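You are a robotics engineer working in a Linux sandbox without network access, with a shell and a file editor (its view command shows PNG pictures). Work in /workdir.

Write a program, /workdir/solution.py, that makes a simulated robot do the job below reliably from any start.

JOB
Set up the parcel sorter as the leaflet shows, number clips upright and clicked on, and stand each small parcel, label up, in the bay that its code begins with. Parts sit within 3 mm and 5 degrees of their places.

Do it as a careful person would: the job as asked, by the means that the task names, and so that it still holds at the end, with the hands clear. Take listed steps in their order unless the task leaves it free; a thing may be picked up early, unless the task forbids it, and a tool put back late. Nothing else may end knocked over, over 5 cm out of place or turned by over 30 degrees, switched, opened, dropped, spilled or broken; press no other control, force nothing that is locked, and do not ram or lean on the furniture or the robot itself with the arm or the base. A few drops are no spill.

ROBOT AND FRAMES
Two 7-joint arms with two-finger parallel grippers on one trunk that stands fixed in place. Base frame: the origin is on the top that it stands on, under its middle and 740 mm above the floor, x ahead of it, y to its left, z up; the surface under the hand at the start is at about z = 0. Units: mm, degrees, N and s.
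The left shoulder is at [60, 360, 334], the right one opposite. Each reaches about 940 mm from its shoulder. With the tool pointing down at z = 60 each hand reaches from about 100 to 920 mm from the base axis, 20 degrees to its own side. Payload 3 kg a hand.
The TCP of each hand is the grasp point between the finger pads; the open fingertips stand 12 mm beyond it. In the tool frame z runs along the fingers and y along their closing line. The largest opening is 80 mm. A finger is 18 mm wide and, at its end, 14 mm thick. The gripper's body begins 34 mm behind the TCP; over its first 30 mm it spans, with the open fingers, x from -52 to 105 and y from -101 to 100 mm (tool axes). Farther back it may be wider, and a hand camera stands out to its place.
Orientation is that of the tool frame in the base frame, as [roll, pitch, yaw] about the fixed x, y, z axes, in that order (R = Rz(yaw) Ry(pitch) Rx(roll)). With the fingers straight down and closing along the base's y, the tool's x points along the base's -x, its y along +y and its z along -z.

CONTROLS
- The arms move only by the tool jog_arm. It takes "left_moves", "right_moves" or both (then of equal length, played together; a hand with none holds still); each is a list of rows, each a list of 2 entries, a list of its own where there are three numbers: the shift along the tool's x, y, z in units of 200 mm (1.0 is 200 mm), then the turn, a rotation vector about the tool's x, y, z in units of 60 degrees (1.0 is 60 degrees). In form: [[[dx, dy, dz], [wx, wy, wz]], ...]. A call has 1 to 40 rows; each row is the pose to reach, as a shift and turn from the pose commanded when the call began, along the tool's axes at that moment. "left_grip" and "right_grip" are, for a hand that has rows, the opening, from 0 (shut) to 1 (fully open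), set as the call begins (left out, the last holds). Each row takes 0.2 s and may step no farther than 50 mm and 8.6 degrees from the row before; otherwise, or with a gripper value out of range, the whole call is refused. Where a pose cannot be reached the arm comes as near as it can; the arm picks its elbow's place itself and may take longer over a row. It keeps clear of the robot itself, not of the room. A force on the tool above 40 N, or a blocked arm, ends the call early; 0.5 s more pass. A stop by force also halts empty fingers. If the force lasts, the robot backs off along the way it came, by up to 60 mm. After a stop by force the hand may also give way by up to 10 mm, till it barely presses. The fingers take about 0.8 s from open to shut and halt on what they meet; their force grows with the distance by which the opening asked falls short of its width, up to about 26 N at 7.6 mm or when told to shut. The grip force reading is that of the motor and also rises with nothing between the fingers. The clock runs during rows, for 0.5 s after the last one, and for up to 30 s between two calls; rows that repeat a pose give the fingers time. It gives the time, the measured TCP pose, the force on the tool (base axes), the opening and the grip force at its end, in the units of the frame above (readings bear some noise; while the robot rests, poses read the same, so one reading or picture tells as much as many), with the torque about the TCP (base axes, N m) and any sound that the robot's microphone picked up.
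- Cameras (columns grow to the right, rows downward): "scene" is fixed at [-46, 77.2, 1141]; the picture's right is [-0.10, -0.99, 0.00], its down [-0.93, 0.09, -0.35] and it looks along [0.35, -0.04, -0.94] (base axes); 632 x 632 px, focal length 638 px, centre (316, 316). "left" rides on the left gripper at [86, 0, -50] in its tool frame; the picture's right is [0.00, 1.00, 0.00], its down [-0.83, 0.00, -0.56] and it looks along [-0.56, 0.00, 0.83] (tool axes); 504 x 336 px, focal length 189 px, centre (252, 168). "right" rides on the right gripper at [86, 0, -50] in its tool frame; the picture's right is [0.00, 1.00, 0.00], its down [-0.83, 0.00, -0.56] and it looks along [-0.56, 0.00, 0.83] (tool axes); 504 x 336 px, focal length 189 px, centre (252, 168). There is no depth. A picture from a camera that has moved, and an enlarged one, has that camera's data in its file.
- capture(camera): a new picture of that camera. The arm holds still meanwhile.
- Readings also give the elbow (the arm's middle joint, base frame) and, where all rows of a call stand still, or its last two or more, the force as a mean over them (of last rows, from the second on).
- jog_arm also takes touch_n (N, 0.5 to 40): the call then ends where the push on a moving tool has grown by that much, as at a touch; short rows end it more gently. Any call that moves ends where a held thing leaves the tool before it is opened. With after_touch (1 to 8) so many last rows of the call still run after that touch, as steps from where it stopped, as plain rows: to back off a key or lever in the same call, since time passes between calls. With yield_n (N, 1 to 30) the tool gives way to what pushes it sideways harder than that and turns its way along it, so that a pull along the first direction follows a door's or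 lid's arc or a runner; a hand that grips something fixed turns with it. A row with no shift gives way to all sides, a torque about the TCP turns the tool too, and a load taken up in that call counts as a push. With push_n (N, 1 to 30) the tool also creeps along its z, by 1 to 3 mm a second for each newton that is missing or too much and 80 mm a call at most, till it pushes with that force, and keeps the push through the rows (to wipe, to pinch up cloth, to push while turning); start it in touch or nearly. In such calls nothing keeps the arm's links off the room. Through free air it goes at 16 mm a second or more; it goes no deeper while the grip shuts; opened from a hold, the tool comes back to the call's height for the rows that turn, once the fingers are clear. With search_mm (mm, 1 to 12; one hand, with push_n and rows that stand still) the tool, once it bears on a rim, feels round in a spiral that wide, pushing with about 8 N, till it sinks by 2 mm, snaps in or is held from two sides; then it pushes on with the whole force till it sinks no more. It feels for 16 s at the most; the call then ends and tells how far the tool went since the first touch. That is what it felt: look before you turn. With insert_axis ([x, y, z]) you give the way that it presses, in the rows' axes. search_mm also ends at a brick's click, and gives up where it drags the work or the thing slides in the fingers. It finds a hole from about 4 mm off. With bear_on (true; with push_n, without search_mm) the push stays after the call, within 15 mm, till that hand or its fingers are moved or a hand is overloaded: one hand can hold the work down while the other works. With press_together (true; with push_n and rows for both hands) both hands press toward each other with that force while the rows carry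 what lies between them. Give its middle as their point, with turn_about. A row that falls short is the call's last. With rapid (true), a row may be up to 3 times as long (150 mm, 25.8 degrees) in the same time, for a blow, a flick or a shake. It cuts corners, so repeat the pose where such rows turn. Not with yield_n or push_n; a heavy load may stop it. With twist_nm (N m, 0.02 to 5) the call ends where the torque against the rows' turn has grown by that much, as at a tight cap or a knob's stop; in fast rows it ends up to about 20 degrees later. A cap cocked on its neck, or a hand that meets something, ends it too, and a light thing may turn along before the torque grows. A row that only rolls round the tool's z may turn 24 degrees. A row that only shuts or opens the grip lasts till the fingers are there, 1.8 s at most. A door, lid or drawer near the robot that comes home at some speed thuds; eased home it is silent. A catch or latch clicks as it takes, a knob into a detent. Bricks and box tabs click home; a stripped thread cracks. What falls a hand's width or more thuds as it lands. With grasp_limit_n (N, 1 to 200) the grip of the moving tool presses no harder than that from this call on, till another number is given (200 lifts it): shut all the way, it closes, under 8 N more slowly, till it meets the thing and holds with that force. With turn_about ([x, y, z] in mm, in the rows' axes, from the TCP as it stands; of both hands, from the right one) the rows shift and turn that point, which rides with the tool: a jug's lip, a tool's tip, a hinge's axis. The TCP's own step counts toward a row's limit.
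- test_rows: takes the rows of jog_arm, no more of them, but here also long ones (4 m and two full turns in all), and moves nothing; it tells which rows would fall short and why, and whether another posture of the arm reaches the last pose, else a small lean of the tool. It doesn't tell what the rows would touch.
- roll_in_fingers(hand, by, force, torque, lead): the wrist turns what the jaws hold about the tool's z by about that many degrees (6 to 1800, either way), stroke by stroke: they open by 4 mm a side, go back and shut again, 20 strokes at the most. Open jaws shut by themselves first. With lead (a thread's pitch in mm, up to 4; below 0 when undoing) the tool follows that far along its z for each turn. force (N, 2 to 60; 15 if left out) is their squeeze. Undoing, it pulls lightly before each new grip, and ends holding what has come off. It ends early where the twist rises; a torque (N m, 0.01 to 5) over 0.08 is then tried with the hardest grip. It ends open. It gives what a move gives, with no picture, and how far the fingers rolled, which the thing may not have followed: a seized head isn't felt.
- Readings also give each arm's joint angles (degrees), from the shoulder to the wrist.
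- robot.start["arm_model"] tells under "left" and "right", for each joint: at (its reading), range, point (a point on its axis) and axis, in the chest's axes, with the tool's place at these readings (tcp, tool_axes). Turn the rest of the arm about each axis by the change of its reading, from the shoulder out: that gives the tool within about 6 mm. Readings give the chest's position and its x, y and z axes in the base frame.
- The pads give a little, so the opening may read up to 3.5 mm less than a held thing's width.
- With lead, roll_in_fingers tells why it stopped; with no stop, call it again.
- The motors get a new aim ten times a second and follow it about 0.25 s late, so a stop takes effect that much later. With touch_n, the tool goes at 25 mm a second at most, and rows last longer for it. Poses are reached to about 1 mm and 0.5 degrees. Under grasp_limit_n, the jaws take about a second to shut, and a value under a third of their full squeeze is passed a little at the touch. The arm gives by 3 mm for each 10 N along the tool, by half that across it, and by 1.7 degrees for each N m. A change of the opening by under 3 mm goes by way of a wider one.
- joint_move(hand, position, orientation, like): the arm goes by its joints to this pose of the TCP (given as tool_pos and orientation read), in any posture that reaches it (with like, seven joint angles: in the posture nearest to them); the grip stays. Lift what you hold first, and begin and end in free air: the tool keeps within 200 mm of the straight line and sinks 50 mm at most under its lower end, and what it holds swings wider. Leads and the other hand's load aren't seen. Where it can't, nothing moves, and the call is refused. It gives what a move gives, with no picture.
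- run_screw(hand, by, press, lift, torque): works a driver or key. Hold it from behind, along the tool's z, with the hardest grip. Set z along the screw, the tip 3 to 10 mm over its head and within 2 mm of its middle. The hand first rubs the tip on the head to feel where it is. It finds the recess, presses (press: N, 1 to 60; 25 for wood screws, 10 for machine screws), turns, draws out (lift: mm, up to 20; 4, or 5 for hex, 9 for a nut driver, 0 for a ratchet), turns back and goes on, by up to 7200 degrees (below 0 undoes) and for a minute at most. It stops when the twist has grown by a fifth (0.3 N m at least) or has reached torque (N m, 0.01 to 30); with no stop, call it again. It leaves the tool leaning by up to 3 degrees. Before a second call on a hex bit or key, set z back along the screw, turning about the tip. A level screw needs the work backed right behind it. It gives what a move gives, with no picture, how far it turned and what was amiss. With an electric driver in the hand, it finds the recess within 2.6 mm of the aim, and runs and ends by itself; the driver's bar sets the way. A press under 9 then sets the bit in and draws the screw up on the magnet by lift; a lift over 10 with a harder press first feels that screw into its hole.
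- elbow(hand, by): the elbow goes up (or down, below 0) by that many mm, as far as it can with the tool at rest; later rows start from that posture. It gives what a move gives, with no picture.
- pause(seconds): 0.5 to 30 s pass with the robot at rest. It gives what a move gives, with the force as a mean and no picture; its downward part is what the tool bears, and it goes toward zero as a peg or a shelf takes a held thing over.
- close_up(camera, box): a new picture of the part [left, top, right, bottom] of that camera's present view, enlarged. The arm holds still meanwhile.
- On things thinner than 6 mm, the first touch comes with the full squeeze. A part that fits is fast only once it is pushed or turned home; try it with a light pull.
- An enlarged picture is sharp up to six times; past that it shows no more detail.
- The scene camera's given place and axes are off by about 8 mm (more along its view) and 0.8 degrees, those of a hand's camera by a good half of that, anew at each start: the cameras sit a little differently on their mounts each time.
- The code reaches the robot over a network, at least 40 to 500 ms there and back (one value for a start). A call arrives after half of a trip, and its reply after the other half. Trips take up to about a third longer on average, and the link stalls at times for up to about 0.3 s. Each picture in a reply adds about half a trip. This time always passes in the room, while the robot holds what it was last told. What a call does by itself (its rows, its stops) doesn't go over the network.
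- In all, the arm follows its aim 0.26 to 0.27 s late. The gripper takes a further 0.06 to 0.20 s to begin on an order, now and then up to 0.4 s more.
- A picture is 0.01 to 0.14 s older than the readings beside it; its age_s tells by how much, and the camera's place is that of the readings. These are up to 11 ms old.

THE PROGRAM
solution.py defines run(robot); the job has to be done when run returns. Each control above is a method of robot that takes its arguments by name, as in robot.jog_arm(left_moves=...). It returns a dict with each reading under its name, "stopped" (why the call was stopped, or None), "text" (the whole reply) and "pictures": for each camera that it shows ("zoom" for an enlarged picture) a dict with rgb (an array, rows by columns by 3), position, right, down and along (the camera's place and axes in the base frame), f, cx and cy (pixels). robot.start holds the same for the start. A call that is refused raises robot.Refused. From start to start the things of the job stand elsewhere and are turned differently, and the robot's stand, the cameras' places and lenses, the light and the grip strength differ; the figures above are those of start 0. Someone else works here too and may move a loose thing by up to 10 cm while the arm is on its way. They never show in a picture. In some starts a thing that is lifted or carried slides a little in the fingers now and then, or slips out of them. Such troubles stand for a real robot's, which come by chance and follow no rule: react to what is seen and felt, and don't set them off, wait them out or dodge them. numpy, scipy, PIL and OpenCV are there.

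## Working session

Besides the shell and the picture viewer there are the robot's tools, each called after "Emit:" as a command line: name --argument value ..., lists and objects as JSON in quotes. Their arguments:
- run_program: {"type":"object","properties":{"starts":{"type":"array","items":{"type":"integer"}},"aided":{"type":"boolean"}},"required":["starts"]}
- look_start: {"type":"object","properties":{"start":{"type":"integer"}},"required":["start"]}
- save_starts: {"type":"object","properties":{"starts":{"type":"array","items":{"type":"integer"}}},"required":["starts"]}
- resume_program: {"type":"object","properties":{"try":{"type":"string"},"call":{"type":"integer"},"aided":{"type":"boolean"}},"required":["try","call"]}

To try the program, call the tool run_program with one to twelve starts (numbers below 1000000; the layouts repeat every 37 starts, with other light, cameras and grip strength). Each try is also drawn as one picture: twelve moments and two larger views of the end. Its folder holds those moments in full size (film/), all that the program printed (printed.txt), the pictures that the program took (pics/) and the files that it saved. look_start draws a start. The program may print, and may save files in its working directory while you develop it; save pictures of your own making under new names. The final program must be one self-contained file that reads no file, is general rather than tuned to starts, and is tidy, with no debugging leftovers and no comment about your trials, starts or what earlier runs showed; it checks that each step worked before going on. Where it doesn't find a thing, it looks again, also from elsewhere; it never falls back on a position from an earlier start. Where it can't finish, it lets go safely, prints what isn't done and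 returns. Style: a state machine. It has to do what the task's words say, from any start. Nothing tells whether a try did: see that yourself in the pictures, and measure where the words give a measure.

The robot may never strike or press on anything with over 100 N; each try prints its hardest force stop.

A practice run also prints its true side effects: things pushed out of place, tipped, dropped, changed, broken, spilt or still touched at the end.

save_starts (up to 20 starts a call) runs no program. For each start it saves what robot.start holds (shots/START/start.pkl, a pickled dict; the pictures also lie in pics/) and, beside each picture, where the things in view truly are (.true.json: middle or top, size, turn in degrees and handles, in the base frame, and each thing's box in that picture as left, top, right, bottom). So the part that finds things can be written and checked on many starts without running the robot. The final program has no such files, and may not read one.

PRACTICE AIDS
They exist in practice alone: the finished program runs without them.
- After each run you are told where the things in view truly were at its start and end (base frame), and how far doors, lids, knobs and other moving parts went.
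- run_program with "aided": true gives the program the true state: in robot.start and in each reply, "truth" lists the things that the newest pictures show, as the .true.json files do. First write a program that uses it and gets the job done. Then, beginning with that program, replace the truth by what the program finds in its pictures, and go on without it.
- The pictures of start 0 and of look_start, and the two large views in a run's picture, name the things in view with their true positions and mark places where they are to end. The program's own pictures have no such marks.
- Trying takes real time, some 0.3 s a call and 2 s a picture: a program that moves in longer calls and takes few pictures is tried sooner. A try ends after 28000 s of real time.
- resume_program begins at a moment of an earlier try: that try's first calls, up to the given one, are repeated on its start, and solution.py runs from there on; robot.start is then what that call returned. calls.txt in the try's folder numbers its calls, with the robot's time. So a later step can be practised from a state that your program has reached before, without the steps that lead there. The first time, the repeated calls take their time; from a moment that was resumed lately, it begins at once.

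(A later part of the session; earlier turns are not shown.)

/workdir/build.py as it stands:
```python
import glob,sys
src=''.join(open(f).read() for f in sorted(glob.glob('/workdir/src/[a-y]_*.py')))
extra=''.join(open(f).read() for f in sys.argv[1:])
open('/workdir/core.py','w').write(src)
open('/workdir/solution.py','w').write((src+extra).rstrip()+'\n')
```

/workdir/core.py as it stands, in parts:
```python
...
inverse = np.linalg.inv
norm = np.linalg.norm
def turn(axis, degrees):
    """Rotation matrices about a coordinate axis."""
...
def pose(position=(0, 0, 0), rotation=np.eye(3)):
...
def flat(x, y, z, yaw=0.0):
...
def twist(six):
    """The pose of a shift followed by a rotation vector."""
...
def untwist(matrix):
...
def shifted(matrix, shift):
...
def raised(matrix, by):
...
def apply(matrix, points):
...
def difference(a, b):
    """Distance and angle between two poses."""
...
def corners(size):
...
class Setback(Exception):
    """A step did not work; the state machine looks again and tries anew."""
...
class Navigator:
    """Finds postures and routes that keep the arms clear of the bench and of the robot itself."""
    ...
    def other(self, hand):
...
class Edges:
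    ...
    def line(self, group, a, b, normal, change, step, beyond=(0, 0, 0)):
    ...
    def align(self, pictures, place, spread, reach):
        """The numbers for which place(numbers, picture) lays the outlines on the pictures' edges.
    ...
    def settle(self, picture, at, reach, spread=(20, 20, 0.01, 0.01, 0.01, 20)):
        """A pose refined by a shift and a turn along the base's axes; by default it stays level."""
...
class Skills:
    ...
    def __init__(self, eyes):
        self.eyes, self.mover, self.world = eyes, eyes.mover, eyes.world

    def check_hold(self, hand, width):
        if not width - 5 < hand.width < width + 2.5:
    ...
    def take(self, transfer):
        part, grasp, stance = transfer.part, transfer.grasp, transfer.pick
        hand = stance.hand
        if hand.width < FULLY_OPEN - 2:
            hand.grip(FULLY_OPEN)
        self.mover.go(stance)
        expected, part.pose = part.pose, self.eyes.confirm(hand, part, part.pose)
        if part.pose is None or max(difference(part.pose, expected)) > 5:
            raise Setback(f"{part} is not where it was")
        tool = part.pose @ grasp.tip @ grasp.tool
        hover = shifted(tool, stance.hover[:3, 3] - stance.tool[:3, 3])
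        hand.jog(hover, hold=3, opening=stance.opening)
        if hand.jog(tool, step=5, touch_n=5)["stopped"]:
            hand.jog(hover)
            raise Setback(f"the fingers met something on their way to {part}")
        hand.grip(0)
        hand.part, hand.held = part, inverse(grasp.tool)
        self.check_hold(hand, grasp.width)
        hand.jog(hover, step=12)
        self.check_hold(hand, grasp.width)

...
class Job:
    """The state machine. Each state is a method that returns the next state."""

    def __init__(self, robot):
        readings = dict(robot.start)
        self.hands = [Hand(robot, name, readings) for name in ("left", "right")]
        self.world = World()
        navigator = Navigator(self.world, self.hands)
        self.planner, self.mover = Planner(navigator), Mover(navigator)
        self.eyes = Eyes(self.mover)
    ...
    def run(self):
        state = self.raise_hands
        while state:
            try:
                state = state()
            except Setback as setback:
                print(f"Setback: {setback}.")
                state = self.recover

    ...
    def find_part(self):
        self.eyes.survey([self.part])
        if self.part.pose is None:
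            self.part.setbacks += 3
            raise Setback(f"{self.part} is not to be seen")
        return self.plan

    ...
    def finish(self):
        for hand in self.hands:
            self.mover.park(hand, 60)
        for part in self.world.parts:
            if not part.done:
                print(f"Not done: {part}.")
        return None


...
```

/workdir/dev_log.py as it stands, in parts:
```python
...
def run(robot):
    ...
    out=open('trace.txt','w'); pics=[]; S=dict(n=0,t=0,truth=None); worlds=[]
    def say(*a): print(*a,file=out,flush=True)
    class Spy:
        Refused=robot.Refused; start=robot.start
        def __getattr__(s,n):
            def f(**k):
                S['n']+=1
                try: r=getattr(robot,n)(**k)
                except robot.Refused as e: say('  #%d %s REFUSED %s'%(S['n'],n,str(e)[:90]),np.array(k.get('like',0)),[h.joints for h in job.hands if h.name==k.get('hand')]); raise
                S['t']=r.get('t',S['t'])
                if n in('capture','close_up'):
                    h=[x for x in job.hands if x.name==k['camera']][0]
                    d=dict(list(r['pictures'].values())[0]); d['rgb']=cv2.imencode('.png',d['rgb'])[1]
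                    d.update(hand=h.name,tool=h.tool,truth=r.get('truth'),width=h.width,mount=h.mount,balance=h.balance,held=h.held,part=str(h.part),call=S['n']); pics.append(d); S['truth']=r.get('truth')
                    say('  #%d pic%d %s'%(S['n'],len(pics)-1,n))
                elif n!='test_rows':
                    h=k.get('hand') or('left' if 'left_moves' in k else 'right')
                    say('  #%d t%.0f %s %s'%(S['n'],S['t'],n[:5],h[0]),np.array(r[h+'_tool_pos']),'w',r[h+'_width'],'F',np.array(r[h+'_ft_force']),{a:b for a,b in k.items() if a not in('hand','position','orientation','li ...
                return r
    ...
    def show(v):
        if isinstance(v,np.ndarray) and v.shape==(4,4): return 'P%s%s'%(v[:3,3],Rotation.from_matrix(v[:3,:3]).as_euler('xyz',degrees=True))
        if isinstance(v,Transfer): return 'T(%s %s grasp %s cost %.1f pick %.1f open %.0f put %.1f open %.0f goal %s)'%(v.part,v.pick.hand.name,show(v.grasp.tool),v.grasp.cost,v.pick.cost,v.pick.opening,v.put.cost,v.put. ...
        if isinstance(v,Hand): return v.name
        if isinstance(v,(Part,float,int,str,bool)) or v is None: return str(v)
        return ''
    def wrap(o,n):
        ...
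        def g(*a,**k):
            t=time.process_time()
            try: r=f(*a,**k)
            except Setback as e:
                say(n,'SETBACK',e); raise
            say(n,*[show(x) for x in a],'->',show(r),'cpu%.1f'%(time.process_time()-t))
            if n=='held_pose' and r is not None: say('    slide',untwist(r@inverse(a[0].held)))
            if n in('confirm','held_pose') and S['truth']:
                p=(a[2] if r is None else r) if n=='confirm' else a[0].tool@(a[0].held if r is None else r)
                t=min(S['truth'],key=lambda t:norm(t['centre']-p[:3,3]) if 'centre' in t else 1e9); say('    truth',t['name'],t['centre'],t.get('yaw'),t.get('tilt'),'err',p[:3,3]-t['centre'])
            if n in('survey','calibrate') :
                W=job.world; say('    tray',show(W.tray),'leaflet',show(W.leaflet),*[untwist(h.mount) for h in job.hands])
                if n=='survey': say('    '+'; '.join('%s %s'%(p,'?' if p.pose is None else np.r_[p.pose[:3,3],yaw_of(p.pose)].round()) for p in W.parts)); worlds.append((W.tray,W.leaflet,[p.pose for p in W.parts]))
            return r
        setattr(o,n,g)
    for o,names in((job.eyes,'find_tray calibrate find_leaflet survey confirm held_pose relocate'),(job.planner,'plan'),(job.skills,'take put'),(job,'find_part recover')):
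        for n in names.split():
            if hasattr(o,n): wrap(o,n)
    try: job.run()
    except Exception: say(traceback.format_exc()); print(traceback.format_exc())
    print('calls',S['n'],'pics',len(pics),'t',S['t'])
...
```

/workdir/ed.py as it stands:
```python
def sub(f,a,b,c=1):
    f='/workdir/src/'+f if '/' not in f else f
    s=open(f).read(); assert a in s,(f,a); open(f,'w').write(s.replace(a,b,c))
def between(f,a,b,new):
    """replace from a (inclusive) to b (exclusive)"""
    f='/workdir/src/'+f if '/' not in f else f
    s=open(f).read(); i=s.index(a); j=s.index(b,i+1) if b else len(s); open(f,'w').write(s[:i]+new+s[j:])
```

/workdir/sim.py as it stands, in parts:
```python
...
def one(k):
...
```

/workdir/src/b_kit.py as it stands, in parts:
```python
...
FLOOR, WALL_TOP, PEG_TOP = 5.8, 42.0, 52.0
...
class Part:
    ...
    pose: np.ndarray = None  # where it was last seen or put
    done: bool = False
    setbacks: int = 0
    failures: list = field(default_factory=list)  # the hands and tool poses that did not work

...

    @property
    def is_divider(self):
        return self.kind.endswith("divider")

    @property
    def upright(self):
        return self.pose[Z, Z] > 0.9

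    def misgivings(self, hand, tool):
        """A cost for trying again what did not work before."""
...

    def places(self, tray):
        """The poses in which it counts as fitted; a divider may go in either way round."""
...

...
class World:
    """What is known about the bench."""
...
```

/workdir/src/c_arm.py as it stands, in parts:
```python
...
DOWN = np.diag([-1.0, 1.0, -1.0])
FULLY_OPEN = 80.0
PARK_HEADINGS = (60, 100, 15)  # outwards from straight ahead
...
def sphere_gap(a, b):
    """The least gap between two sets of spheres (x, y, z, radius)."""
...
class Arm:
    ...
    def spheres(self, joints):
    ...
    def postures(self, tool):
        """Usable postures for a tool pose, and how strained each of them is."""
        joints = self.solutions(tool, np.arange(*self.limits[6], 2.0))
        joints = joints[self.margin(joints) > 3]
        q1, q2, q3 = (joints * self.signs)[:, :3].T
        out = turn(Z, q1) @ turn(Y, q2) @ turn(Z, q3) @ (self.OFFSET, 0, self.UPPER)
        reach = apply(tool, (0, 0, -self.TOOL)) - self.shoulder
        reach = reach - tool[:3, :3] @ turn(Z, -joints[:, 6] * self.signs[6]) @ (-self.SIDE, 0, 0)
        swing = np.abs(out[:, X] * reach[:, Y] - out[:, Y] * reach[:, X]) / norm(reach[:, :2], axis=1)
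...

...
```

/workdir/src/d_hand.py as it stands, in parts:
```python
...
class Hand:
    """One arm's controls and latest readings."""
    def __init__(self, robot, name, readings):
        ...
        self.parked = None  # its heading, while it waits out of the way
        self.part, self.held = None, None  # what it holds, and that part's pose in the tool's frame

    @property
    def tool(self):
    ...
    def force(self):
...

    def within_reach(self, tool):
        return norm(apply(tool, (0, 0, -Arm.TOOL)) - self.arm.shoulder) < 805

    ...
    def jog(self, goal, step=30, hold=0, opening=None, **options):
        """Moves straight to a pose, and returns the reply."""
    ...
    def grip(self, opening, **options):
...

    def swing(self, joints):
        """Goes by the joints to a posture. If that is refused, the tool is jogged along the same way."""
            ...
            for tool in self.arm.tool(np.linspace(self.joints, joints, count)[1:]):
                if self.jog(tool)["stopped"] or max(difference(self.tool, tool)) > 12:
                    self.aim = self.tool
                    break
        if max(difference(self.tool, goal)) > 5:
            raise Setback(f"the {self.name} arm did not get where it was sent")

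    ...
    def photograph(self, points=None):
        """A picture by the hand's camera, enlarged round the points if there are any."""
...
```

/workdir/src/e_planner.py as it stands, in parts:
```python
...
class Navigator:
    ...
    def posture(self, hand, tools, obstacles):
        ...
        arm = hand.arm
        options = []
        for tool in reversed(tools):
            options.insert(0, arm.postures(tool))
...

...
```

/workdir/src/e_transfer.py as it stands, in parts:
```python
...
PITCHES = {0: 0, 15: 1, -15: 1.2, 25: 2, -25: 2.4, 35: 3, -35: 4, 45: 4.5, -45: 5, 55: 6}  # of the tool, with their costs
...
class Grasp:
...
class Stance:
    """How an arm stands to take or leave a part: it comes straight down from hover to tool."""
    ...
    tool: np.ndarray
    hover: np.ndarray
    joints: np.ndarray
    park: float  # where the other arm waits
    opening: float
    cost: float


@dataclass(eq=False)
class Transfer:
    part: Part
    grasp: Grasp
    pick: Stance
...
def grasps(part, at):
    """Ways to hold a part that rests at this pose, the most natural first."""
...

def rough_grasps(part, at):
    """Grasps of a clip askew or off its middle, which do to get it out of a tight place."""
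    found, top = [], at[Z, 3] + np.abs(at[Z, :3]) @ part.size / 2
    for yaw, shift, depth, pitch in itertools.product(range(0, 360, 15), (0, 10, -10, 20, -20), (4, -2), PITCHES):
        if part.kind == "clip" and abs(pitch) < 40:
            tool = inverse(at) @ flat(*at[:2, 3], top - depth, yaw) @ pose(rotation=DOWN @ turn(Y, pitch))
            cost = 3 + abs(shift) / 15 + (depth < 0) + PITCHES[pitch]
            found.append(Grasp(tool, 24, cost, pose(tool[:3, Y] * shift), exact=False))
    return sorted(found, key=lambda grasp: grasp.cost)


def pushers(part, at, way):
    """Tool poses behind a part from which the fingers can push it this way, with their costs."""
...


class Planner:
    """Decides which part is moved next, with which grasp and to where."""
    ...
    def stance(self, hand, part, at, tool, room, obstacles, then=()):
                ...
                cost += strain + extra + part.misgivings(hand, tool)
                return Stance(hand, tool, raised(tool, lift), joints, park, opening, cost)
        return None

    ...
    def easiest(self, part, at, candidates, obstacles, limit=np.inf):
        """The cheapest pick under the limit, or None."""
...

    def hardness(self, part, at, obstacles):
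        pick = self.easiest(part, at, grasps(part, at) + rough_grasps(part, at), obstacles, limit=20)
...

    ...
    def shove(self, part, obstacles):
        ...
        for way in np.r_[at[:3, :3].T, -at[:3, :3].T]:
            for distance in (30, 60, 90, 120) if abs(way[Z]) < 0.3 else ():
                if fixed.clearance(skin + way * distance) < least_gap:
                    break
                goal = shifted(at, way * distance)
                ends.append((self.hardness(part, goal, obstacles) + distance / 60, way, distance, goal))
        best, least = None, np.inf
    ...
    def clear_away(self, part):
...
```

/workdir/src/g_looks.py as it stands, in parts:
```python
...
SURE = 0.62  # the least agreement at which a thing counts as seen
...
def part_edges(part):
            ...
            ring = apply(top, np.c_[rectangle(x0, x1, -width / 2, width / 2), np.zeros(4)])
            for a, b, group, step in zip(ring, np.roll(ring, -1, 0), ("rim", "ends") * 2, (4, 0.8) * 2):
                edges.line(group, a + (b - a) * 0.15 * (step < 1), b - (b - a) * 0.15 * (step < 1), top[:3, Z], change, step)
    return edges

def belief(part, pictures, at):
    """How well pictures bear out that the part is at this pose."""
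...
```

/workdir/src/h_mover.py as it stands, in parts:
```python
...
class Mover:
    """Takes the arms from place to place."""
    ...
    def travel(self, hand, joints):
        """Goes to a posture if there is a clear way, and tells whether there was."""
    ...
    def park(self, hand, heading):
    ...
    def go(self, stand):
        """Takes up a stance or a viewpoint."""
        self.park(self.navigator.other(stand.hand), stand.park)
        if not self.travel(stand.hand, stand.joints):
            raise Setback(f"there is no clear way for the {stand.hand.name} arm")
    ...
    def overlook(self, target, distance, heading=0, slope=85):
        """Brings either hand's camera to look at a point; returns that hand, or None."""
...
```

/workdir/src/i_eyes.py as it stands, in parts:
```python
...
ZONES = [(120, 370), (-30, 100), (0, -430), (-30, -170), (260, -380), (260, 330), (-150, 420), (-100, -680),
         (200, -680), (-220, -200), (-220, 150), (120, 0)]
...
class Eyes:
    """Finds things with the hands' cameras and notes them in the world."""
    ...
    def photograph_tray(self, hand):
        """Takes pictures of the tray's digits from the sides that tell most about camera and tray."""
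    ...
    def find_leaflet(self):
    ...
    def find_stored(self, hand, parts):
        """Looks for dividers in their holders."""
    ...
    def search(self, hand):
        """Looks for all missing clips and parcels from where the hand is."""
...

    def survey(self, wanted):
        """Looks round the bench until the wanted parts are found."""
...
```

```bash
cd /workdir && cat > src/j_skills.py <<'E'
# ---------------------------------------------------------------------------- handling parts

IN_GRIP = np.array([1, 0, 1, 0, 1, 0])  # the shifts and turns of a part that shut fingers leave free
# Sideways trials in the tool's frame when a part meets a rim on its way in.
FEELERS = ((0, 0), (0, 0), (1.5, 0), (-1.5, 0), (0, 1.2), (0, -1.2), (3, 0), (-3, 0))


class Skills:
    """Takes, pushes and fits parts, checking each step."""

    def __init__(self, eyes):
        self.eyes, self.mover, self.world = eyes, eyes.mover, eyes.world

    def reach(self, transfer):
        """Checks that the part is still there and brings the fingers down to it."""
        part, stance, hand = transfer.part, transfer.pick, transfer.pick.hand
        hand.open()
        self.mover.go(stance)
        expected, part.pose = part.pose, self.eyes.confirm(hand, part, part.pose)
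        if part.pose is None or max(difference(part.pose, expected)) > 5:
            raise Setback(f"{part} is not where it was")
        tool = part.pose @ inverse(expected) @ stance.tool
        hand.jog(raised(tool, stance.lift), hold=3, opening=stance.opening)
        touch = 12 if transfer.give else 5
        if hand.jog(raised(tool, 3), step=5, touch_n=touch)["stopped"] or not hand.creep(tool, touch):
            raise Setback(f"the hand met something on its way to {part}")
        if not hand.arrived(tool):
            raise Setback(f"the {hand.name} arm does not reach {part}")
        return tool

    def push(self, transfer):
        stance, hand = transfer.pick, transfer.pick.hand
        way = transfer.put.tool[:3, 3] - stance.tool[:3, 3]
        hand.jog(shifted(self.reach(transfer), way), step=5, touch_n=8)
        hand.jog(shifted(hand.aim, -4 * way / norm(way)))
        hand.jog(raised(hand.aim, stance.lift), step=12)
        transfer.part.pose = transfer.goal

    def take(self, transfer):
        part, grasp, hand = transfer.part, transfer.grasp, transfer.pick.hand
        tool = self.reach(transfer)
        hand.grip(0)
        if abs(hand.width + 1 - grasp.width) > (3 if grasp.exact else 10):
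            raise Setback(f"the fingers did not shut on {part}")
        miss = untwist(inverse(hand.tool) @ tool)
        hand.part, hand.held, hand.held_width = part, twist(miss * IN_GRIP) @ inverse(grasp.tool), hand.width
        self.first_sight = self.eyes.held_pose(hand, hand.held) if part.is_divider else hand.held
        hand.jog(raised(hand.aim, transfer.pick.lift), step=12)
        self.check_hold(hand)

    def check_hold(self, hand):
        if not hand.holding:
            raise Setback(f"{hand.part} slipped out of the fingers")

    def follow_slide(self, hand):
        """Looks whether the part has slid in the fingers, and allows for it."""
        self.check_hold(hand)
        sight = self.eyes.held_pose(hand, self.first_sight)
        slide = untwist(sight @ inverse(self.first_sight)) * IN_GRIP
        if not hand.part.is_divider or np.abs(slide).max() > 1.5:
            hand.held, self.first_sight = twist(slide) @ hand.held, sight

    def put(self, stance, goal, exact):
        """Carries the held part to the goal and leaves it there."""
        hand, part = stance.hand, stance.hand.part
        self.mover.go(stance)
        entry = 3 if not exact else PEG_TOP - WALL_TOP if part.kind == "clip" else WALL_TOP - FLOOR
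        for dx, dy in FEELERS[:None if exact or part.is_divider else 2]:
            self.follow_slide(hand)
            tool = goal @ inverse(hand.held) @ pose((dx, dy, 0))
            if self.click_on(hand, tool, entry) if exact and part.kind == "clip" else self.lower(hand, tool, entry):
                self.let_go(hand, stance.opening, stance.lift)
                part.pose = goal
                return
            self.check_hold(hand)
            hand.jog(raised(tool, entry + 8), step=12)
        raise Setback(f"{part} does not go into its place")

    def lower(self, hand, tool, entry):
        """Lowers the held part gently, and tells whether it came to rest at the right height."""
        if not hand.jog(raised(tool, entry + 6), step=5, touch_n=6)["stopped"]:
            hand.creep(raised(tool, -4), 6)
        return hand.holding and hand.tool[Z, 3] < tool[Z, 3] + 2.5

    def click_on(self, hand, tool, entry):
        if not hand.jog(raised(tool, entry + 6), step=5, touch_n=6)["stopped"]:
            hand.creep(raised(tool, entry - 1), 6)
        heard = ""
        for height in (5, 1.5, -2.5):
            reply = hand.jog(raised(tool, height), step=1.5, touch_n=20)
            heard += str(reply.get("heard"))
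            if reply["stopped"]:
                break
        return "snap" in heard

    def let_go(self, hand, opening, lift):
        hand.jog(raised(hand.aim, np.clip(hand.force[Z], 0, 15) * 0.25))
        hand.grip(max(opening, hand.width + 4), hold=2)
        hand.part = None
        hand.jog(raised(hand.aim, 4))
        hand.jog(raised(hand.aim, lift - 4), step=12)
        hand.open()

    def set_down(self, hand):
        """Leaves the held part on whatever lies below it."""
        part = hand.part
        hand.jog(raised(hand.aim, 14 - hand.aim[Z, 3]), step=12, touch_n=4)
        part.forget(hand.tool)
        self.let_go(hand, hand.width + 10, 80)


E
cat > src/k_job.py <<'E'
# ---------------------------------------------------------------------------- the job

PATIENCE = 8  # setbacks with one part before it is given up


class Job:
    """The state machine. Each state is a method that returns the next state."""

    def __init__(self, robot):
        readings = dict(robot.start)
        self.hands = [Hand(robot, name, readings) for name in ("left", "right")]
        self.world = World()
        navigator = Navigator(self.world, self.hands)
        self.planner, self.mover = Planner(navigator), Mover(navigator)
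        self.eyes = Eyes(self.mover)
        self.skills = Skills(self.eyes)
        self.part, self.transfer = None, None
        self.false_starts, self.inspections = 0, 0

    def run(self):
        state = self.raise_hands
        while state:
            try:
                state = state()
            except Setback as setback:
                print(f"Setback: {setback}.")
                state = self.after_setback(state)
        for part in self.world.parts:
            if not part.done:
                print(f"Not done: {part}.")

    def after_setback(self, state):
        if state == self.finish:
            return None
        if self.part is None:
            self.false_starts += 1
            return self.raise_hands if self.false_starts < 3 else self.finish
        self.part.setbacks += 1
        if state in (self.take, self.push, self.put):
            stance = self.transfer.put if state == self.put else self.transfer.pick
            self.transfer.part.failures.append((stance.hand, stance.tool))
            return self.recover
        return {self.recover: self.give_way, self.give_way: self.look_again}.get(state, self.choose)

    def raise_hands(self):
        for hand in self.hands:
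            hand.jog(raised(hand.aim, max(1, 380 - hand.aim[Z, 3])), step=45)
        return self.find_tray

    def find_tray(self):
        self.eyes.find_tray()
        return self.calibrate

    def calibrate(self):
        for hand in sorted(self.hands, key=lambda hand: hand.parked is not None):
            self.eyes.photograph_tray(hand)
        self.eyes.calibrate()
        return self.survey

    def survey(self):
        self.eyes.find_leaflet()
        self.eyes.survey(self.world.parts, ZONES)
        self.world.surveyed = True
        return self.choose

    def choose(self):
        """Picks the next part of the leaflet's first unfinished step."""
        to_do = [part for part in self.world.parts if not part.done and part.setbacks < PATIENCE]
        if not to_do:
            return self.inspect
        self.part = next((part for part in to_do if part.pose is None), None)
        if self.part:
            return self.find_part
        step = sorted((part for part in to_do if part.step == to_do[0].step), key=lambda part: part.setbacks // 3)
        self.part = next((part for part in step if not self.planner.shut_in(part, step)), step[0])
        return self.plan

    def find_part(self):
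        self.eyes.find_again(self.part)
        if self.part.pose is None:
            self.part.setbacks += 3
            raise Setback(f"{self.part} is not to be seen")
        return self.choose

    def plan(self):
        shut_in = self.planner.shut_in(self.part, [part for part in self.world.parts if not part.done])
        self.transfer = (shut_in and self.planner.clear_away(shut_in[0])) or self.planner.plan(self.part)
        self.part.transfers += 1
        if self.transfer is None or self.part.transfers > 3 * PATIENCE:
            self.part.setbacks += 2
            raise Setback(f"there is no way to move {self.part}")
        return self.take if self.transfer.grasp else self.push

    def push(self):
        self.skills.push(self.transfer)
        return self.check

    def take(self):
        self.skills.take(self.transfer)
        return self.put

    def put(self):
        self.skills.put(self.transfer.put, self.transfer.goal, self.transfer.final)
        return self.check

    def check(self):
        """Looks at the part that was just left, and at the leaflet if that was eased back."""
        transfer, part, hand = self.transfer, self.transfer.part, self.transfer.pick.hand
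        hand.open()
        part.pose = self.eyes.confirm(hand, part, transfer.goal)
        if part.pose is None:
            part.forget(transfer.goal)
            self.eyes.find_again(part)
        part.done = transfer.final and part.fits(self.world.tray)
        if transfer.give:
            self.eyes.find_leaflet()
        if transfer.final and not part.done:
            raise Setback(f"{part} does not sit as it should")
        return self.choose

    def recover(self):
        """Takes a part that is still held back to where it came from, or draws the empty hand up."""
        transfer, part, hand = self.transfer, self.transfer.part, self.transfer.pick.hand
        if hand.holding:
            self.skills.put(transfer.pick, part.pose, exact=False)
        else:
            if hand.part:
                part.forget(hand.tool)
            hand.part = None
            hand.grip(max(hand.width, transfer.pick.opening), hold=2)
            hand.jog(raised(hand.aim, max(1, transfer.pick.hover[Z, 3] - hand.aim[Z, 3])), step=12)
        return self.look_again

    def give_way(self):
        hand = self.transfer.pick.hand
        if hand.part:
            self.skills.set_down(hand)
        return self.look_again

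    def look_again(self):
        self.transfer.pick.hand.open()
        part = self.transfer.part
        self.eyes.recheck(part.last_place if part.pose is None else part.pose[:3, 3])
        return self.choose

    def inspect(self):
        """Measures all clips and parcels in the tray once more; any that is amiss is done again."""
        self.inspections += 1
        fitted = [part for part in self.world.parts if part.done and not part.is_divider]
        if self.inspections > 3:
            return self.finish
        self.eyes.measure(fitted)
        for part in fitted:
            part.done = part.fits(self.world.tray)
        return self.finish if all(part.done for part in fitted) else self.choose

    def finish(self):
        for hand in self.hands:
            self.mover.park(hand, PARK_HEADINGS[0])
        return None


def run(robot):
    Job(robot).run()
E
python - <<'E'
from ed import *
sub('b_kit.py','''    done: bool = False
    setbacks: int = 0
''','''    last_place: np.ndarray = None  # where to look first when its pose is not known
    done: bool = False
    setbacks: int = 0
    transfers: int = 0
''')
sub('b_kit.py','    def misgivings','''    def forget(self, near):
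        self.pose, self.last_place = None, near[:3, 3] * (1, 1, 0)

    def fits(self, tray):
        """Whether it is in its place, with some tolerance left over for the error of measuring."""
        misses = [difference(self.pose, place) for place in self.places(tray)] if self.pose is not None else []
        return any(distance < 2.3 and angle < 4 for distance, angle in misses)

    def misgivings''')
sub('e_transfer.py','''    hover: np.ndarray
    joints''','''    lift: float
    joints''')
sub('e_transfer.py','''    opening: float
    cost: float

''','''    opening: float
    cost: float

    @property
    def hover(self):
        return raised(self.tool, self.lift)

''')
sub('e_transfer.py','Stance(hand, tool, raised(tool, lift), joints','Stance(hand, tool, lift, joints')
sub('d_hand.py','''    def within_reach''','''    @property
    def holding(self):
        return self.part is not None and self.width > min(self.held_width, min(self.part.size)) - 2.5

    def arrived(self, goal, tolerance=4):
        return max(difference(self.tool, goal)) < tolerance

    def within_reach''')
sub('d_hand.py',"# what it holds, and that part's pose in the tool's frame\n","# what it holds, and that part's pose in the tool's frame\n        self.held_width = None\n")
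sub('d_hand.py','or max(difference(self.tool, tool)) > 12:','or not self.arrived(tool, 12):')
sub('d_hand.py','if max(difference(self.tool, goal)) > 5:','if not self.arrived(goal, 6):')
sub('d_hand.py','''    def swing(''','''    def open(self):
        if self.width < FULLY_OPEN - 2:
            self.grip(FULLY_OPEN)

    def creep(self, goal, touch):
        """Moves in short calls, which are the most exact, and tells whether nothing was touched."""
        start, six = self.aim, untwist(inverse(self.aim) @ goal)
        count = int(norm(six[:3]) / 4) + 1
        return not any(self.jog(start @ twist(six * k / count), step=2, touch_n=touch)["stopped"] for k in range(1, count + 1))

    def swing(''')
sub('h_mover.py','''        self.park(self.navigator.other(stand.hand), stand.park)
''','''        idle = self.navigator.other(stand.hand)
        sweep = idle.arm.spheres(np.linspace(idle.joints, idle.arm.park(stand.park), 8))
        if idle.parked != stand.park and sphere_gap(sweep, stand.hand.arm.spheres(stand.hand.joints)).min() < 60:
            if not stand.hand.part:
                self.travel(stand.hand, stand.hand.arm.park(PARK_HEADINGS[0]))
        self.park(idle, stand.park)
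''')
sub('g_looks.py','''            for a, b, group, step in zip(ring, np.roll(ring, -1, 0), ("rim", "ends") * 2, (4, 0.8) * 2):
                edges.line(group, a + (b - a) * 0.15 * (step < 1), b - (b - a) * 0.15 * (step < 1), top[:3, Z], change, step)
''','''            for a, b in (ring[:2], ring[2:]):
                edges.line("rim", a, b, top[:3, Z], change, 4)
            for a, b, way in ((ring[1], ring[2], 1), (ring[3], ring[0], -1)):
                edges.line("ends", a + (b - a) * 0.15, b - (b - a) * 0.15, top[:3, Z], change, 0.8, (way * 0.01, 0, 0))
''')
between('i_eyes.py','    def survey(',None,'''    def survey(self, wanted, zones, heading=0, distance=520):
        """Looks at zones of the bench until the wanted parts are found."""
        world = self.world
        for zone in zones:
            if all(part.pose is not None for part in wanted):
                return
            hand = self.mover.overlook(apply(world.tray, (*zone, 0)), distance, heading)
            if hand is None:
                continue
            for kind in ("short divider", "long divider"):
                parts = [part for part in world.parts if part.kind == kind and part.pose is None]
                if parts and norm(parts[0].stored[:2, 3] - zone) < 230:
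                    self.find_stored(hand, parts)
            self.search(hand)

    def find_again(self, part):
        """Looks for a part round its last place first, then all over the bench from other sides."""
        if part.last_place is not None:
            for heading in (0, 90, -90):
                self.survey([part], [apply(inverse(self.world.tray), part.last_place)[:2]], heading, 380)
        self.survey([part], ZONES, (70, -70, 0)[part.setbacks % 3], 420)

    def measure(self, parts):
        """Measures parts anew from above; a part that no view bears out is forgotten."""
        for heading in (0, 90, -90):
            hand = parts and self.mover.overlook(np.mean([part.pose[:3, 3] for part in parts], 0), 400, heading)
            for part in list(parts) if hand else ():
                at = self.confirm(hand, part, part.pose)
                if at is not None:
                    part.pose, parts = at, [other for other in parts if other is not part]
        for part in parts:
            part.forget(part.pose)

    def recheck(self, place):
        """Measures the loose parts round a place where something went amiss."""
        self.measure([part for part in self.world.parts
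                      if not part.done and part.pose is not None and norm(part.pose[:2, 3] - place[:2]) < 190])

    def confirm(self, hand, part, at):
        """The part's pose, if the hand's camera shows it close to the expected one; else None."""
        picture = hand.photograph(apply(at, corners(part.size + 16)))
        seen = part_edges(part).settle(picture, at, 3 if part.is_divider else 5)
        if belief(part, [picture], seen) < SURE:
            return None
        return at if part.is_divider and max(difference(at, seen)) < 4 else seen

    def held_pose(self, hand, expected):
        """Where the picture shows the held part in the tool's frame."""
        part, tool, edges = hand.part, hand.tool, part_edges(hand.part)
        picture = hand.photograph(apply(tool @ expected, corners(part.size + 24)))

        def place(six, _=None):
            return tool @ twist(six) @ expected

        at = place(edges.align([picture], place, (5, 0.7, 5, 1, 8, 1), 5))
        return inverse(tool) @ at if belief(part, [picture], at) > SURE else expected


''')
sub('j_skills.py','''        expected, part.pose = part.pose, self.eyes.confirm(hand, part, part.pose)
        if part.pose is None or max(difference(part.pose, expected)) > 5:
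            raise Setback(f"{part} is not where it was")
''','''        expected, seen = part.pose, self.eyes.confirm(hand, part, part.pose)
        if seen is None or max(difference(seen, expected)) > 5:
            raise Setback(f"{part} is not where it was")
        part.pose = seen
''')
sub('j_skills.py','eyes, eyes.mover, eyes.world\n','eyes, eyes.mover, eyes.world\n        self.first_sight = None  # how the camera showed the held part before any slide\n')
f='/workdir/dev_log.py'
between(f,"            if n=='held_pose' and r","            if n in('survey'",'''            if n in('confirm','held_pose') and S['truth']:
                part=a[1] if n=='confirm' else a[0].part
                p=(a[2] if r is None else r) if n=='confirm' else a[0].tool@r
                t=min(S['truth'],key=lambda t:norm(t['centre']-p[:3,3]) if 'centre' in t else 1e9); say('    truth',t['name'],t['centre'],t.get('yaw'),t.get('tilt'),'err',p[:3,3]-t['centre'],*(('TRUE slide',(inverse(a[0].tool)@np.r_[t['centre'],1])[:3]-a[0].held[:3,3],'seen',untwist(r@inverse(a[1]))) if n=='held_pose' else ()))
''')
sub(f,"confirm held_pose relocate'","confirm held_pose find_again measure examine'"); sub(f,"'take put'","'take put push set_down'"); sub(f,"(job,'find_part recover')","(job.planner,'clear_away')")
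sub(f,"if n in('survey','calibrate') :","if n=='calibrate' or n=='survey' and not worlds:")
sub(f,"show(v.grasp.tool),v.grasp.cost,","v.grasp and show(v.grasp.tool),v.cost,")
sub(f,"r['stopped'] or ''","(r['stopped'] or '')[:110]")
sub(f,"    def say(*a): print(*a,file=out,flush=True)","    def say(*a): print(*a,file=out,flush=True)\n    globals()['print']=lambda *a,file=None,flush=False:(__import__('builtins').print(*a,file=file,flush=flush),file or say('PRINT',*a))")
E
cat sim1.txt | tail -n +10
```

```text
9 [214s] C3(141,245)~>(460,40) r11+3; C4(413,436)>(460,40) l1+1; P6(181,-264) l12+0
10 [67s] C3(430,153)~>(500,420) l5+0; C5(99,192) r12+0; P5(148,-183)>(520,-240) l6+0
11 [74s] L0(465,55) r3+0 g12; C3(112,106)~>(160,-80) r7+5; P6(215,-432)>(380,-280) r12+0
```

```bash
cd /workdir && pkill -f sim.py; python build.py && timeout 500 python - <<'E' 2>&1 | grep -E "core.py|seconds|^[0-9]" | cut -c1-130 | head -22
import cProfile,pstats
from sim import *
pr=cProfile.Profile(); pr.enable(); print(one(9)); pr.disable(); pstats.Stats(pr).sort_stats('cumtime').print_stats(36)
E
```

```text
9 [180s] C3(141,245)~>(460,40) r11+3; C4(413,436)>(460,40) l1+1; P6(181,-264) l12+0
         25647500 function calls (25647440 primitive calls) in 180.820 seconds
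       18    0.000    0.000  180.827   10.046 /workdir/core.py:950(plan)
       42    0.001    0.000  180.826    4.305 /workdir/core.py:923(options)
     2511    0.460    0.000  166.542    0.066 /workdir/core.py:808(picks)
    23669    0.760    0.000  151.990    0.006 /workdir/core.py:797(stance)
    44422    4.981    0.000  148.705    0.003 /workdir/core.py:572(posture)
       27    0.003    0.000  138.982    5.147 /workdir/core.py:820(easiest)
       24    0.021    0.001  127.280    5.303 /workdir/core.py:828(hardness)
        2    0.034    0.017   97.565   48.783 /workdir/core.py:897(shove)
    97949   12.484    0.000   75.953    0.001 /workdir/core.py:339(postures)
    97949   31.771    0.000   47.158    0.000 /workdir/core.py:316(solutions)
    63660    3.361    0.000   31.770    0.000 /workdir/core.py:206(clearance)
   116784   13.223    0.000   30.125    0.000 /workdir/core.py:274(sphere_gap)
       34    0.013    0.000   26.985    0.794 /workdir/core.py:848(direct)
        3    0.000    0.000   26.139    8.713 /workdir/core.py:930(<lambda>)
        3    0.001    0.000   26.139    8.713 /workdir/core.py:881(aside)
    31005    1.083    0.000   22.885    0.001 /workdir/core.py:774(room)
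       18    0.000    0.000   22.663    1.259 /workdir/core.py:929(<lambda>)
        3    0.004    0.001   21.485    7.162 /workdir/core.py:871(good_picks)
    32777    0.487    0.000   18.962    0.001 /workdir/core.py:563(parking)
  1012316   16.876    0.000   18.618    0.000 /workdir/core.py:22(turn)
```

```bash
cd /workdir && python - <<'E'
from ed import *
f='e_transfer.py'
between(f,'    def hardness(','    def put(','''    def hardness(self, part, at, obstacles, limit=20):
        """The cost of the easiest pick by the part's middle, up to the limit."""
        central = [g for g in grasps(part, at) if np.count_nonzero(g.tool[:3, 3]) <= 1]
        pick = self.easiest(part, at, central + rough_grasps(part, at, 30), obstacles, limit)
        return pick[1].cost if pick else limit

''')
sub(f,'def rough_grasps(part, at):','def rough_grasps(part, at, step=15):')
between(f,'    found, top = [], at[Z, 3]','def pushers','''    found, top = [], at[Z, 3] + np.abs(at[Z, :3]) @ part.size / 2
    pitches = [pitch for pitch in PITCHES if abs(pitch) < 40 and part.kind == "clip"]
    for yaw, depth, pitch in itertools.product(range(0, 360, step), (4, -2), pitches):
        tool = inverse(at) @ flat(*at[:2, 3], top - depth, yaw) @ pose(rotation=DOWN @ turn(Y, pitch))
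        found += [Grasp(tool, 24, 3 + abs(shift) / 15 + (depth < 0) + PITCHES[pitch], pose(tool[:3, Y] * shift), exact=False)
                  for shift in (0, 20, -20)]
    return sorted(found, key=lambda grasp: grasp.cost)


''')
sub(f,'''                goal = shifted(at, way * distance)
                ends.append((self.hardness(part, goal, obstacles) + distance / 60, way, distance, goal))''','''                goal, limit = shifted(at, way * distance), min([17] + [end[0] for end in ends]) + 3
                ends.append((self.hardness(part, goal, obstacles, limit) + distance / 60, way, distance, goal))''')
sub(f,'for distance in (30, 60, 90, 120) if','for distance in (35, 70, 110) if')
sub('e_planner.py','''        options = []
        for tool in reversed(tools):''','''        options = []
        for tool in reversed(tools):''')
sub('c_arm.py','''        """Usable postures for a tool pose, and how strained each of them is."""
''','''        """Usable postures for a tool pose, and how strained each of them is."""
        return self.remembered_postures(tool.tobytes())

    @lru_cache(5000)
    def remembered_postures(self, key):
        tool = np.frombuffer(key).reshape(4, 4)
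''')
E
python build.py dev_log.py && python -c "import solution" && python why.py 4:C5
```

```text
4 clip 5 [128.  64.] tray [-183.    9.] leaf [-369.  -25.] yaw -61
   {'palm': 102}
    room -23.8 -23.8 14.3 4 17.0
```

Emit:
run_program --starts '[137,138,139,140]' --aided true

```text
start 137: the program ran to its end; ended at 2416 s after 1420 calls; force stops 6, the hardest at 57 N; side effects: none; picture: runs/019_start137/film.png
truly, at the start (base frame, mm): short divider middle [246.0, 364.0, 22.0], turned 0.0 degrees; short divider middle [246.0, 326.0, 22.0], turned 0.0 degrees; short divider middle [246.0, 288.0, 22.0], turned 0.0 degrees; long divider middle [416.0, 55.0, 22.0], turned -90.0 degrees; small parcel middle [225.0, -207.0, 31.0], turned 72.0 degrees; small parcel middle [430.0, -248.0, 36.0], turned -95.0 degrees; small parcel middle [101.0, 71.0, 28.0], turned 17.0 degrees; small parcel middle [306.0, -350.0, 34.0], turned 60.0 degrees; small parcel middle [81.0, -192.0, 29.0], turned -102.0 degrees; small parcel middle [539.0, -421.0, 38.0], turned 152.0 degrees; number clip middle [400.0, 288.0, 10.0], turned -156.0 degrees; number clip middle [450.0, 382.0, 10.0], turned -5.0 degrees; number clip middle [452.0, 200.0, 10.0], turned -129.0 degrees; number clip middle [369.0, 108.0, 10.0], turned 101.0 degrees; number clip middle [580.0, 391.0, 10.0], turned 106.0 degrees; number clip middle [435.0, 461.0, 10.0], turned -98.0 degrees
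truly, at the end (base frame, mm): short divider middle [242.0, 402.0, 22.0], turned 0.0 degrees; short divider middle [261.0, 3.0, 24.0], turned 0.0 degrees; short divider middle [247.0, 340.0, 19.0], turned 0.0 degrees; short divider middle [261.0, 213.0, 24.0], turned 180.0 degrees; long divider middle [260.0, 55.0, 24.0], turned -90.0 degrees; small parcel middle [297.0, 160.0, 37.0], turned -90.0 degrees; small parcel middle [299.0, 54.0, 42.0], turned -90.0 degrees; small parcel middle [298.0, -50.0, 34.0], turned -90.0 degrees; small parcel middle [225.0, 160.0, 40.0], turned -90.0 degrees; small parcel middle [224.0, 53.0, 35.0], turned -90.0 degrees; small parcel middle [225.0, -50.0, 44.0], turned -90.0 degrees; number clip middle [338.0, 188.0, 52.0], turned -90.0 degrees; number clip middle [338.0, 83.0, 52.0], turned -90.0 degrees; number clip middle [338.0, -22.0, 52.0], turned -90.0 degrees; number clip middle [184.0, 188.0, 52.0], turned -90.0 degrees; number clip middle [184.0, 83.0, 52.0], turned -90.0 degrees
Setback: the right arm did not get where it was sent.
Setback: short divider 1 does not go into its place.
Setback: short divider 2 is not to be seen.
Setback: short divider 2 is not to be seen.
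Setback: the right arm did not get where it was sent.
Setback: the hand met something on its way to short divider 3.
Setback: the left arm does not reach short divider 3.
Setback: the left arm did not get where it was sent.
Setback: the left arm did not get where it was sent.
Setback: the left arm did not get where it was sent.
Setback: the left arm did not get where it was sent.
Setback: there is no clear way for the left arm.
Setback: there is no clear way for the left arm.
Setback: the left arm did not get where it was sent.
Setback: short divider 4 does not go into its place.
Setback: short divider 4 does not go into its place.
Setback: the right arm did not get where it was sent.
Setback: the left arm did not get where it was sent.
Setback: the left arm did not get where it was sent.
Setback: there is no way to move clip 6.
Setback: there is no way to move clip 6.
Setback: there is no way to move clip 6.
Setback: there is no clear way for the right arm.
Setback: there is no clear way for the right arm.
Setback: there is no clear way for the right arm.
Setback: parcel 3 does not sit as it should.
Setback: parcel 5 is not where it was.
Not done: short divider 2.
Not done: short divider 4.
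Not done: clip 6.
calls 1420 pics 272 t 2415.8

start 138: the program ran to its end; ended at 1815 s after 1026 calls; force stops 0; side effects: none; picture: runs/019_start138/film.png
truly, at the start (base frame, mm): short divider middle [296.0, 302.0, 22.0], turned 0.0 degrees; short divider middle [296.0, 264.0, 22.0], turned 0.0 degrees; short divider middle [296.0, 226.0, 22.0], turned 0.0 degrees; short divider middle [296.0, 188.0, 22.0], turned 0.0 degrees; long divider middle [466.0, -45.0, 22.0], turned -90.0 degrees; small parcel middle [431.0, -461.0, 31.0], turned -42.0 degrees; small parcel middle [573.0, -452.0, 36.0], turned 141.0 degrees; small parcel middle [52.0, -172.0, 28.0], turned -25.0 degrees; small parcel middle [530.0, -348.0, 34.0], turned -12.0 degrees; small parcel middle [325.0, -344.0, 29.0], turned 53.0 degrees; small parcel middle [208.0, -427.0, 38.0], turned 160.0 degrees; number clip middle [513.0, 217.0, 10.0], turned -30.0 degrees; number clip middle [178.0, 118.0, 10.0], turned -149.0 degrees; number clip middle [440.0, 283.0, 10.0], turned -128.0 degrees; number clip middle [179.0, 48.0, 10.0], turned -61.0 degrees; number clip middle [433.0, 138.0, 10.0], turned 39.0 degrees
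truly, at the end (base frame, mm): short divider middle [311.0, -203.0, 24.0], turned 0.0 degrees; short divider middle [311.0, -98.0, 24.0], turned 0.0 degrees; short divider middle [312.0, 7.0, 24.0], turned -180.0 degrees; short divider middle [312.0, 112.0, 24.0], turned 0.0 degrees; long divider middle [312.0, -46.0, 24.0], turned 90.0 degrees; small parcel middle [348.0, 58.0, 37.0], turned -90.0 degrees; small parcel middle [348.0, -47.0, 42.0], turned -90.0 degrees; small parcel middle [16.0, -172.0, 28.0], turned -15.0 degrees; small parcel middle [274.0, 60.0, 40.0], turned -91.0 degrees; small parcel middle [275.0, -45.0, 35.0], turned -90.0 degrees; small parcel middle [275.0, -148.0, 44.0], turned -91.0 degrees; number clip middle [388.0, 88.0, 52.0], turned -90.0 degrees; number clip middle [388.0, -17.0, 52.0], turned -90.0 degrees; number clip middle [388.0, -122.0, 52.0], turned -90.0 degrees; number clip middle [234.0, 88.0, 52.0], turned -90.0 degrees; number clip middle [234.0, -17.0, 52.0], turned -90.0 degrees
Setback: short divider 2 is not where it was.
Setback: long divider does not sit as it should.
Setback: long divider is not where it was.
Setback: parcel 1 is not where it was.
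Setback: the left arm did not get where it was sent.
Setback: parcel 3 is not where it was.
Setback: the right arm does not reach parcel 3.
Setback: the right arm does not reach parcel 3.
Setback: there is no clear way for the right arm.
Setback: the right arm did not get where it was sent.
Setback: the right arm does not reach parcel 3.
Setback: there is no clear way for the right arm.
Setback: the hand met something on its way to parcel 1.
Setback: parcel 4 is not where it was.
Setback: parcel 4 is not where it was.
Setback: parcel 4 is not where it was.
Setback: parcel 4 is not where it was.
Not done: parcel 3.
calls 1026 pics 208 t 1814.8

start 139: the program ran to its end; ended at 1534 s after 1096 calls; force stops 0; side effects: none; picture: runs/019_start139/film.png
truly, at the start (base frame, mm): short divider middle [296.0, 202.0, 22.0], turned 0.0 degrees; short divider middle [296.0, 164.0, 22.0], turned 0.0 degrees; short divider middle [296.0, 126.0, 22.0], turned 0.0 degrees; short divider middle [296.0, 88.0, 22.0], turned 0.0 degrees; long divider middle [466.0, -145.0, 22.0], turned -90.0 degrees; small parcel middle [397.0, -495.0, 31.0], turned -60.0 degrees; small parcel middle [527.0, -492.0, 36.0], turned -19.0 degrees; small parcel middle [250.0, -399.0, 28.0], turned -40.0 degrees; small parcel middle [413.0, -368.0, 34.0], turned -179.0 degrees; small parcel middle [422.0, -219.0, 29.0], turned 90.0 degrees; number clip middle [504.0, -76.0, 10.0], turned 161.0 degrees; number clip middle [447.0, 205.0, 10.0], turned -53.0 degrees; number clip middle [148.0, -70.0, 10.0], turned 0.0 degrees; number clip middle [481.0, 73.0, 10.0], turned -108.0 degrees; number clip middle [546.0, 258.0, 10.0], turned -43.0 degrees; number clip middle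 [542.0, 128.0, 10.0], turned -101.0 degrees
truly, at the end (base frame, mm): short divider middle [311.0, -303.0, 24.0], turned 0.0 degrees; short divider middle [311.0, -198.0, 24.0], turned -180.0 degrees; short divider middle [311.0, -92.0, 24.0], turned -180.0 degrees; short divider middle [311.0, 12.0, 24.0], turned -180.0 degrees; long divider middle [311.0, -145.0, 24.0], turned -90.0 degrees; small parcel middle [348.0, -39.0, 37.0], turned -90.0 degrees; small parcel middle [347.0, -144.0, 42.0], turned -90.0 degrees; small parcel middle [348.0, -250.0, 34.0], turned -90.0 degrees; small parcel middle [273.0, -41.0, 40.0], turned -90.0 degrees; small parcel middle [274.0, -142.0, 35.0], turned -90.0 degrees; small parcel middle [274.0, -248.0, 44.0], turned -90.0 degrees; number clip middle [388.0, -12.0, 52.0], turned -90.0 degrees; number clip middle [388.0, -117.0, 52.0], turned -90.0 degrees; number clip middle [182.0, -71.0, 10.0], turned 0.0 degrees; number clip middle [234.0, -12.0, 52.0], turned -90.0 degrees; number clip middle [234.0, -117.0, 52.0], turned -90.0 degrees
Setback: short divider 1 does not go into its place.
Setback: short divider 1 does not go into its place.
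Setback: short divider 2 does not go into its place.
Setback: short divider 2 does not go into its place.
Setback: there is no way to move clip 3.
Setback: there is no way to move clip 3.
Setback: there is no way to move clip 3.
Setback: parcel 5 does not sit as it should.
Setback: there is no way to move parcel 5.
Setback: there is no way to move parcel 5.
Setback: there is no way to move parcel 5.
Setback: parcel 2 is not where it was.
Setback: parcel 2 does not sit as it should.
Setback: parcel 2 is not where it was.
Setback: parcel 2 is not where it was.
Not done: clip 3.
Not done: parcel 5.
calls 1096 pics 207 t 1534.4

start 140: the program ran to its end; ended at 1696 s after 1186 calls; force stops 0; side effects: none; picture: runs/019_start140/film.png
truly, at the start (base frame, mm): short divider middle [296.0, 402.0, 22.0], turned 0.0 degrees; short divider middle [296.0, 364.0, 22.0], turned 0.0 degrees; short divider middle [296.0, 326.0, 22.0], turned 0.0 degrees; short divider middle [296.0, 288.0, 22.0], turned 0.0 degrees; long divider middle [466.0, 55.0, 22.0], turned -90.0 degrees; small parcel middle [415.0, -451.0, 31.0], turned -137.0 degrees; small parcel middle [426.0, -307.0, 36.0], turned 76.0 degrees; small parcel middle [168.0, -119.0, 28.0], turned -85.0 degrees; small parcel middle [521.0, -285.0, 34.0], turned -57.0 degrees; small parcel middle [389.0, -189.0, 29.0], turned -79.0 degrees; small parcel middle [240.0, -257.0, 38.0], turned 111.0 degrees; number clip middle [114.0, 204.0, 10.0], turned 150.0 degrees; number clip middle [405.0, 261.0, 10.0], turned -27.0 degrees; number clip middle [408.0, 390.0, 10.0], turned -15.0 degrees; number clip middle [453.0, 317.0, 10.0], turned 1.0 degrees; number clip middle [547.0, 326.0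, 10.0], turned -100.0 degrees
truly, at the end (base frame, mm): short divider middle [311.0, -102.0, 24.0], turned 0.0 degrees; short divider middle [297.0, 364.0, 22.0], turned 0.0 degrees; short divider middle [311.0, 108.0, 24.0], turned 0.0 degrees; short divider middle [312.0, 213.0, 24.0], turned 0.0 degrees; long divider middle [311.0, 55.0, 24.0], turned -90.0 degrees; small parcel middle [347.0, 160.0, 37.0], turned -90.0 degrees; small parcel middle [347.0, 57.0, 42.0], turned -90.0 degrees; small parcel middle [348.0, -50.0, 34.0], turned -90.0 degrees; small parcel middle [274.0, 161.0, 40.0], turned -91.0 degrees; small parcel middle [274.0, 56.0, 35.0], turned -90.0 degrees; small parcel middle [274.0, -50.0, 44.0], turned -90.0 degrees; number clip middle [388.0, 188.0, 52.0], turned -90.0 degrees; number clip middle [388.0, 83.0, 52.0], turned -90.0 degrees; number clip middle [388.0, -22.0, 52.0], turned -90.0 degrees; number clip middle [234.0, 188.0, 52.0], turned -90.0 degrees; number clip middle [234.0, 83.0, 52.0], turned -90.0 degrees
Setback: the right arm did not get where it was sent.
Setback: short divider 3 does not go into its place.
Setback: there is no clear way for the right arm.
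Setback: short divider 4 is not where it was.
Setback: the left arm did not get where it was sent.
Setback: short divider 4 is not where it was.
Setback: short divider 3 does not go into its place.
Setback: short divider 3 does not go into its place.
Setback: short divider 3 is not where it was.
Setback: short divider 4 does not go into its place.
Setback: the left arm did not get where it was sent.
Setback: the left arm did not get where it was sent.
Setback: short divider 3 does not go into its place.
Setback: parcel 3 does not sit as it should.
Setback: parcel 3 does not sit as it should.
Setback: parcel 2 is not where it was.
Setback: there is no way to move parcel 3.
Setback: there is no way to move parcel 3.
Setback: there is no way to move parcel 5.
Setback: there is no way to move parcel 5.
Setback: there is no way to move parcel 5.
Not done: short divider 3.
Not done: parcel 3.
Not done: parcel 5.
calls 1186 pics 239 t 1696.1
```

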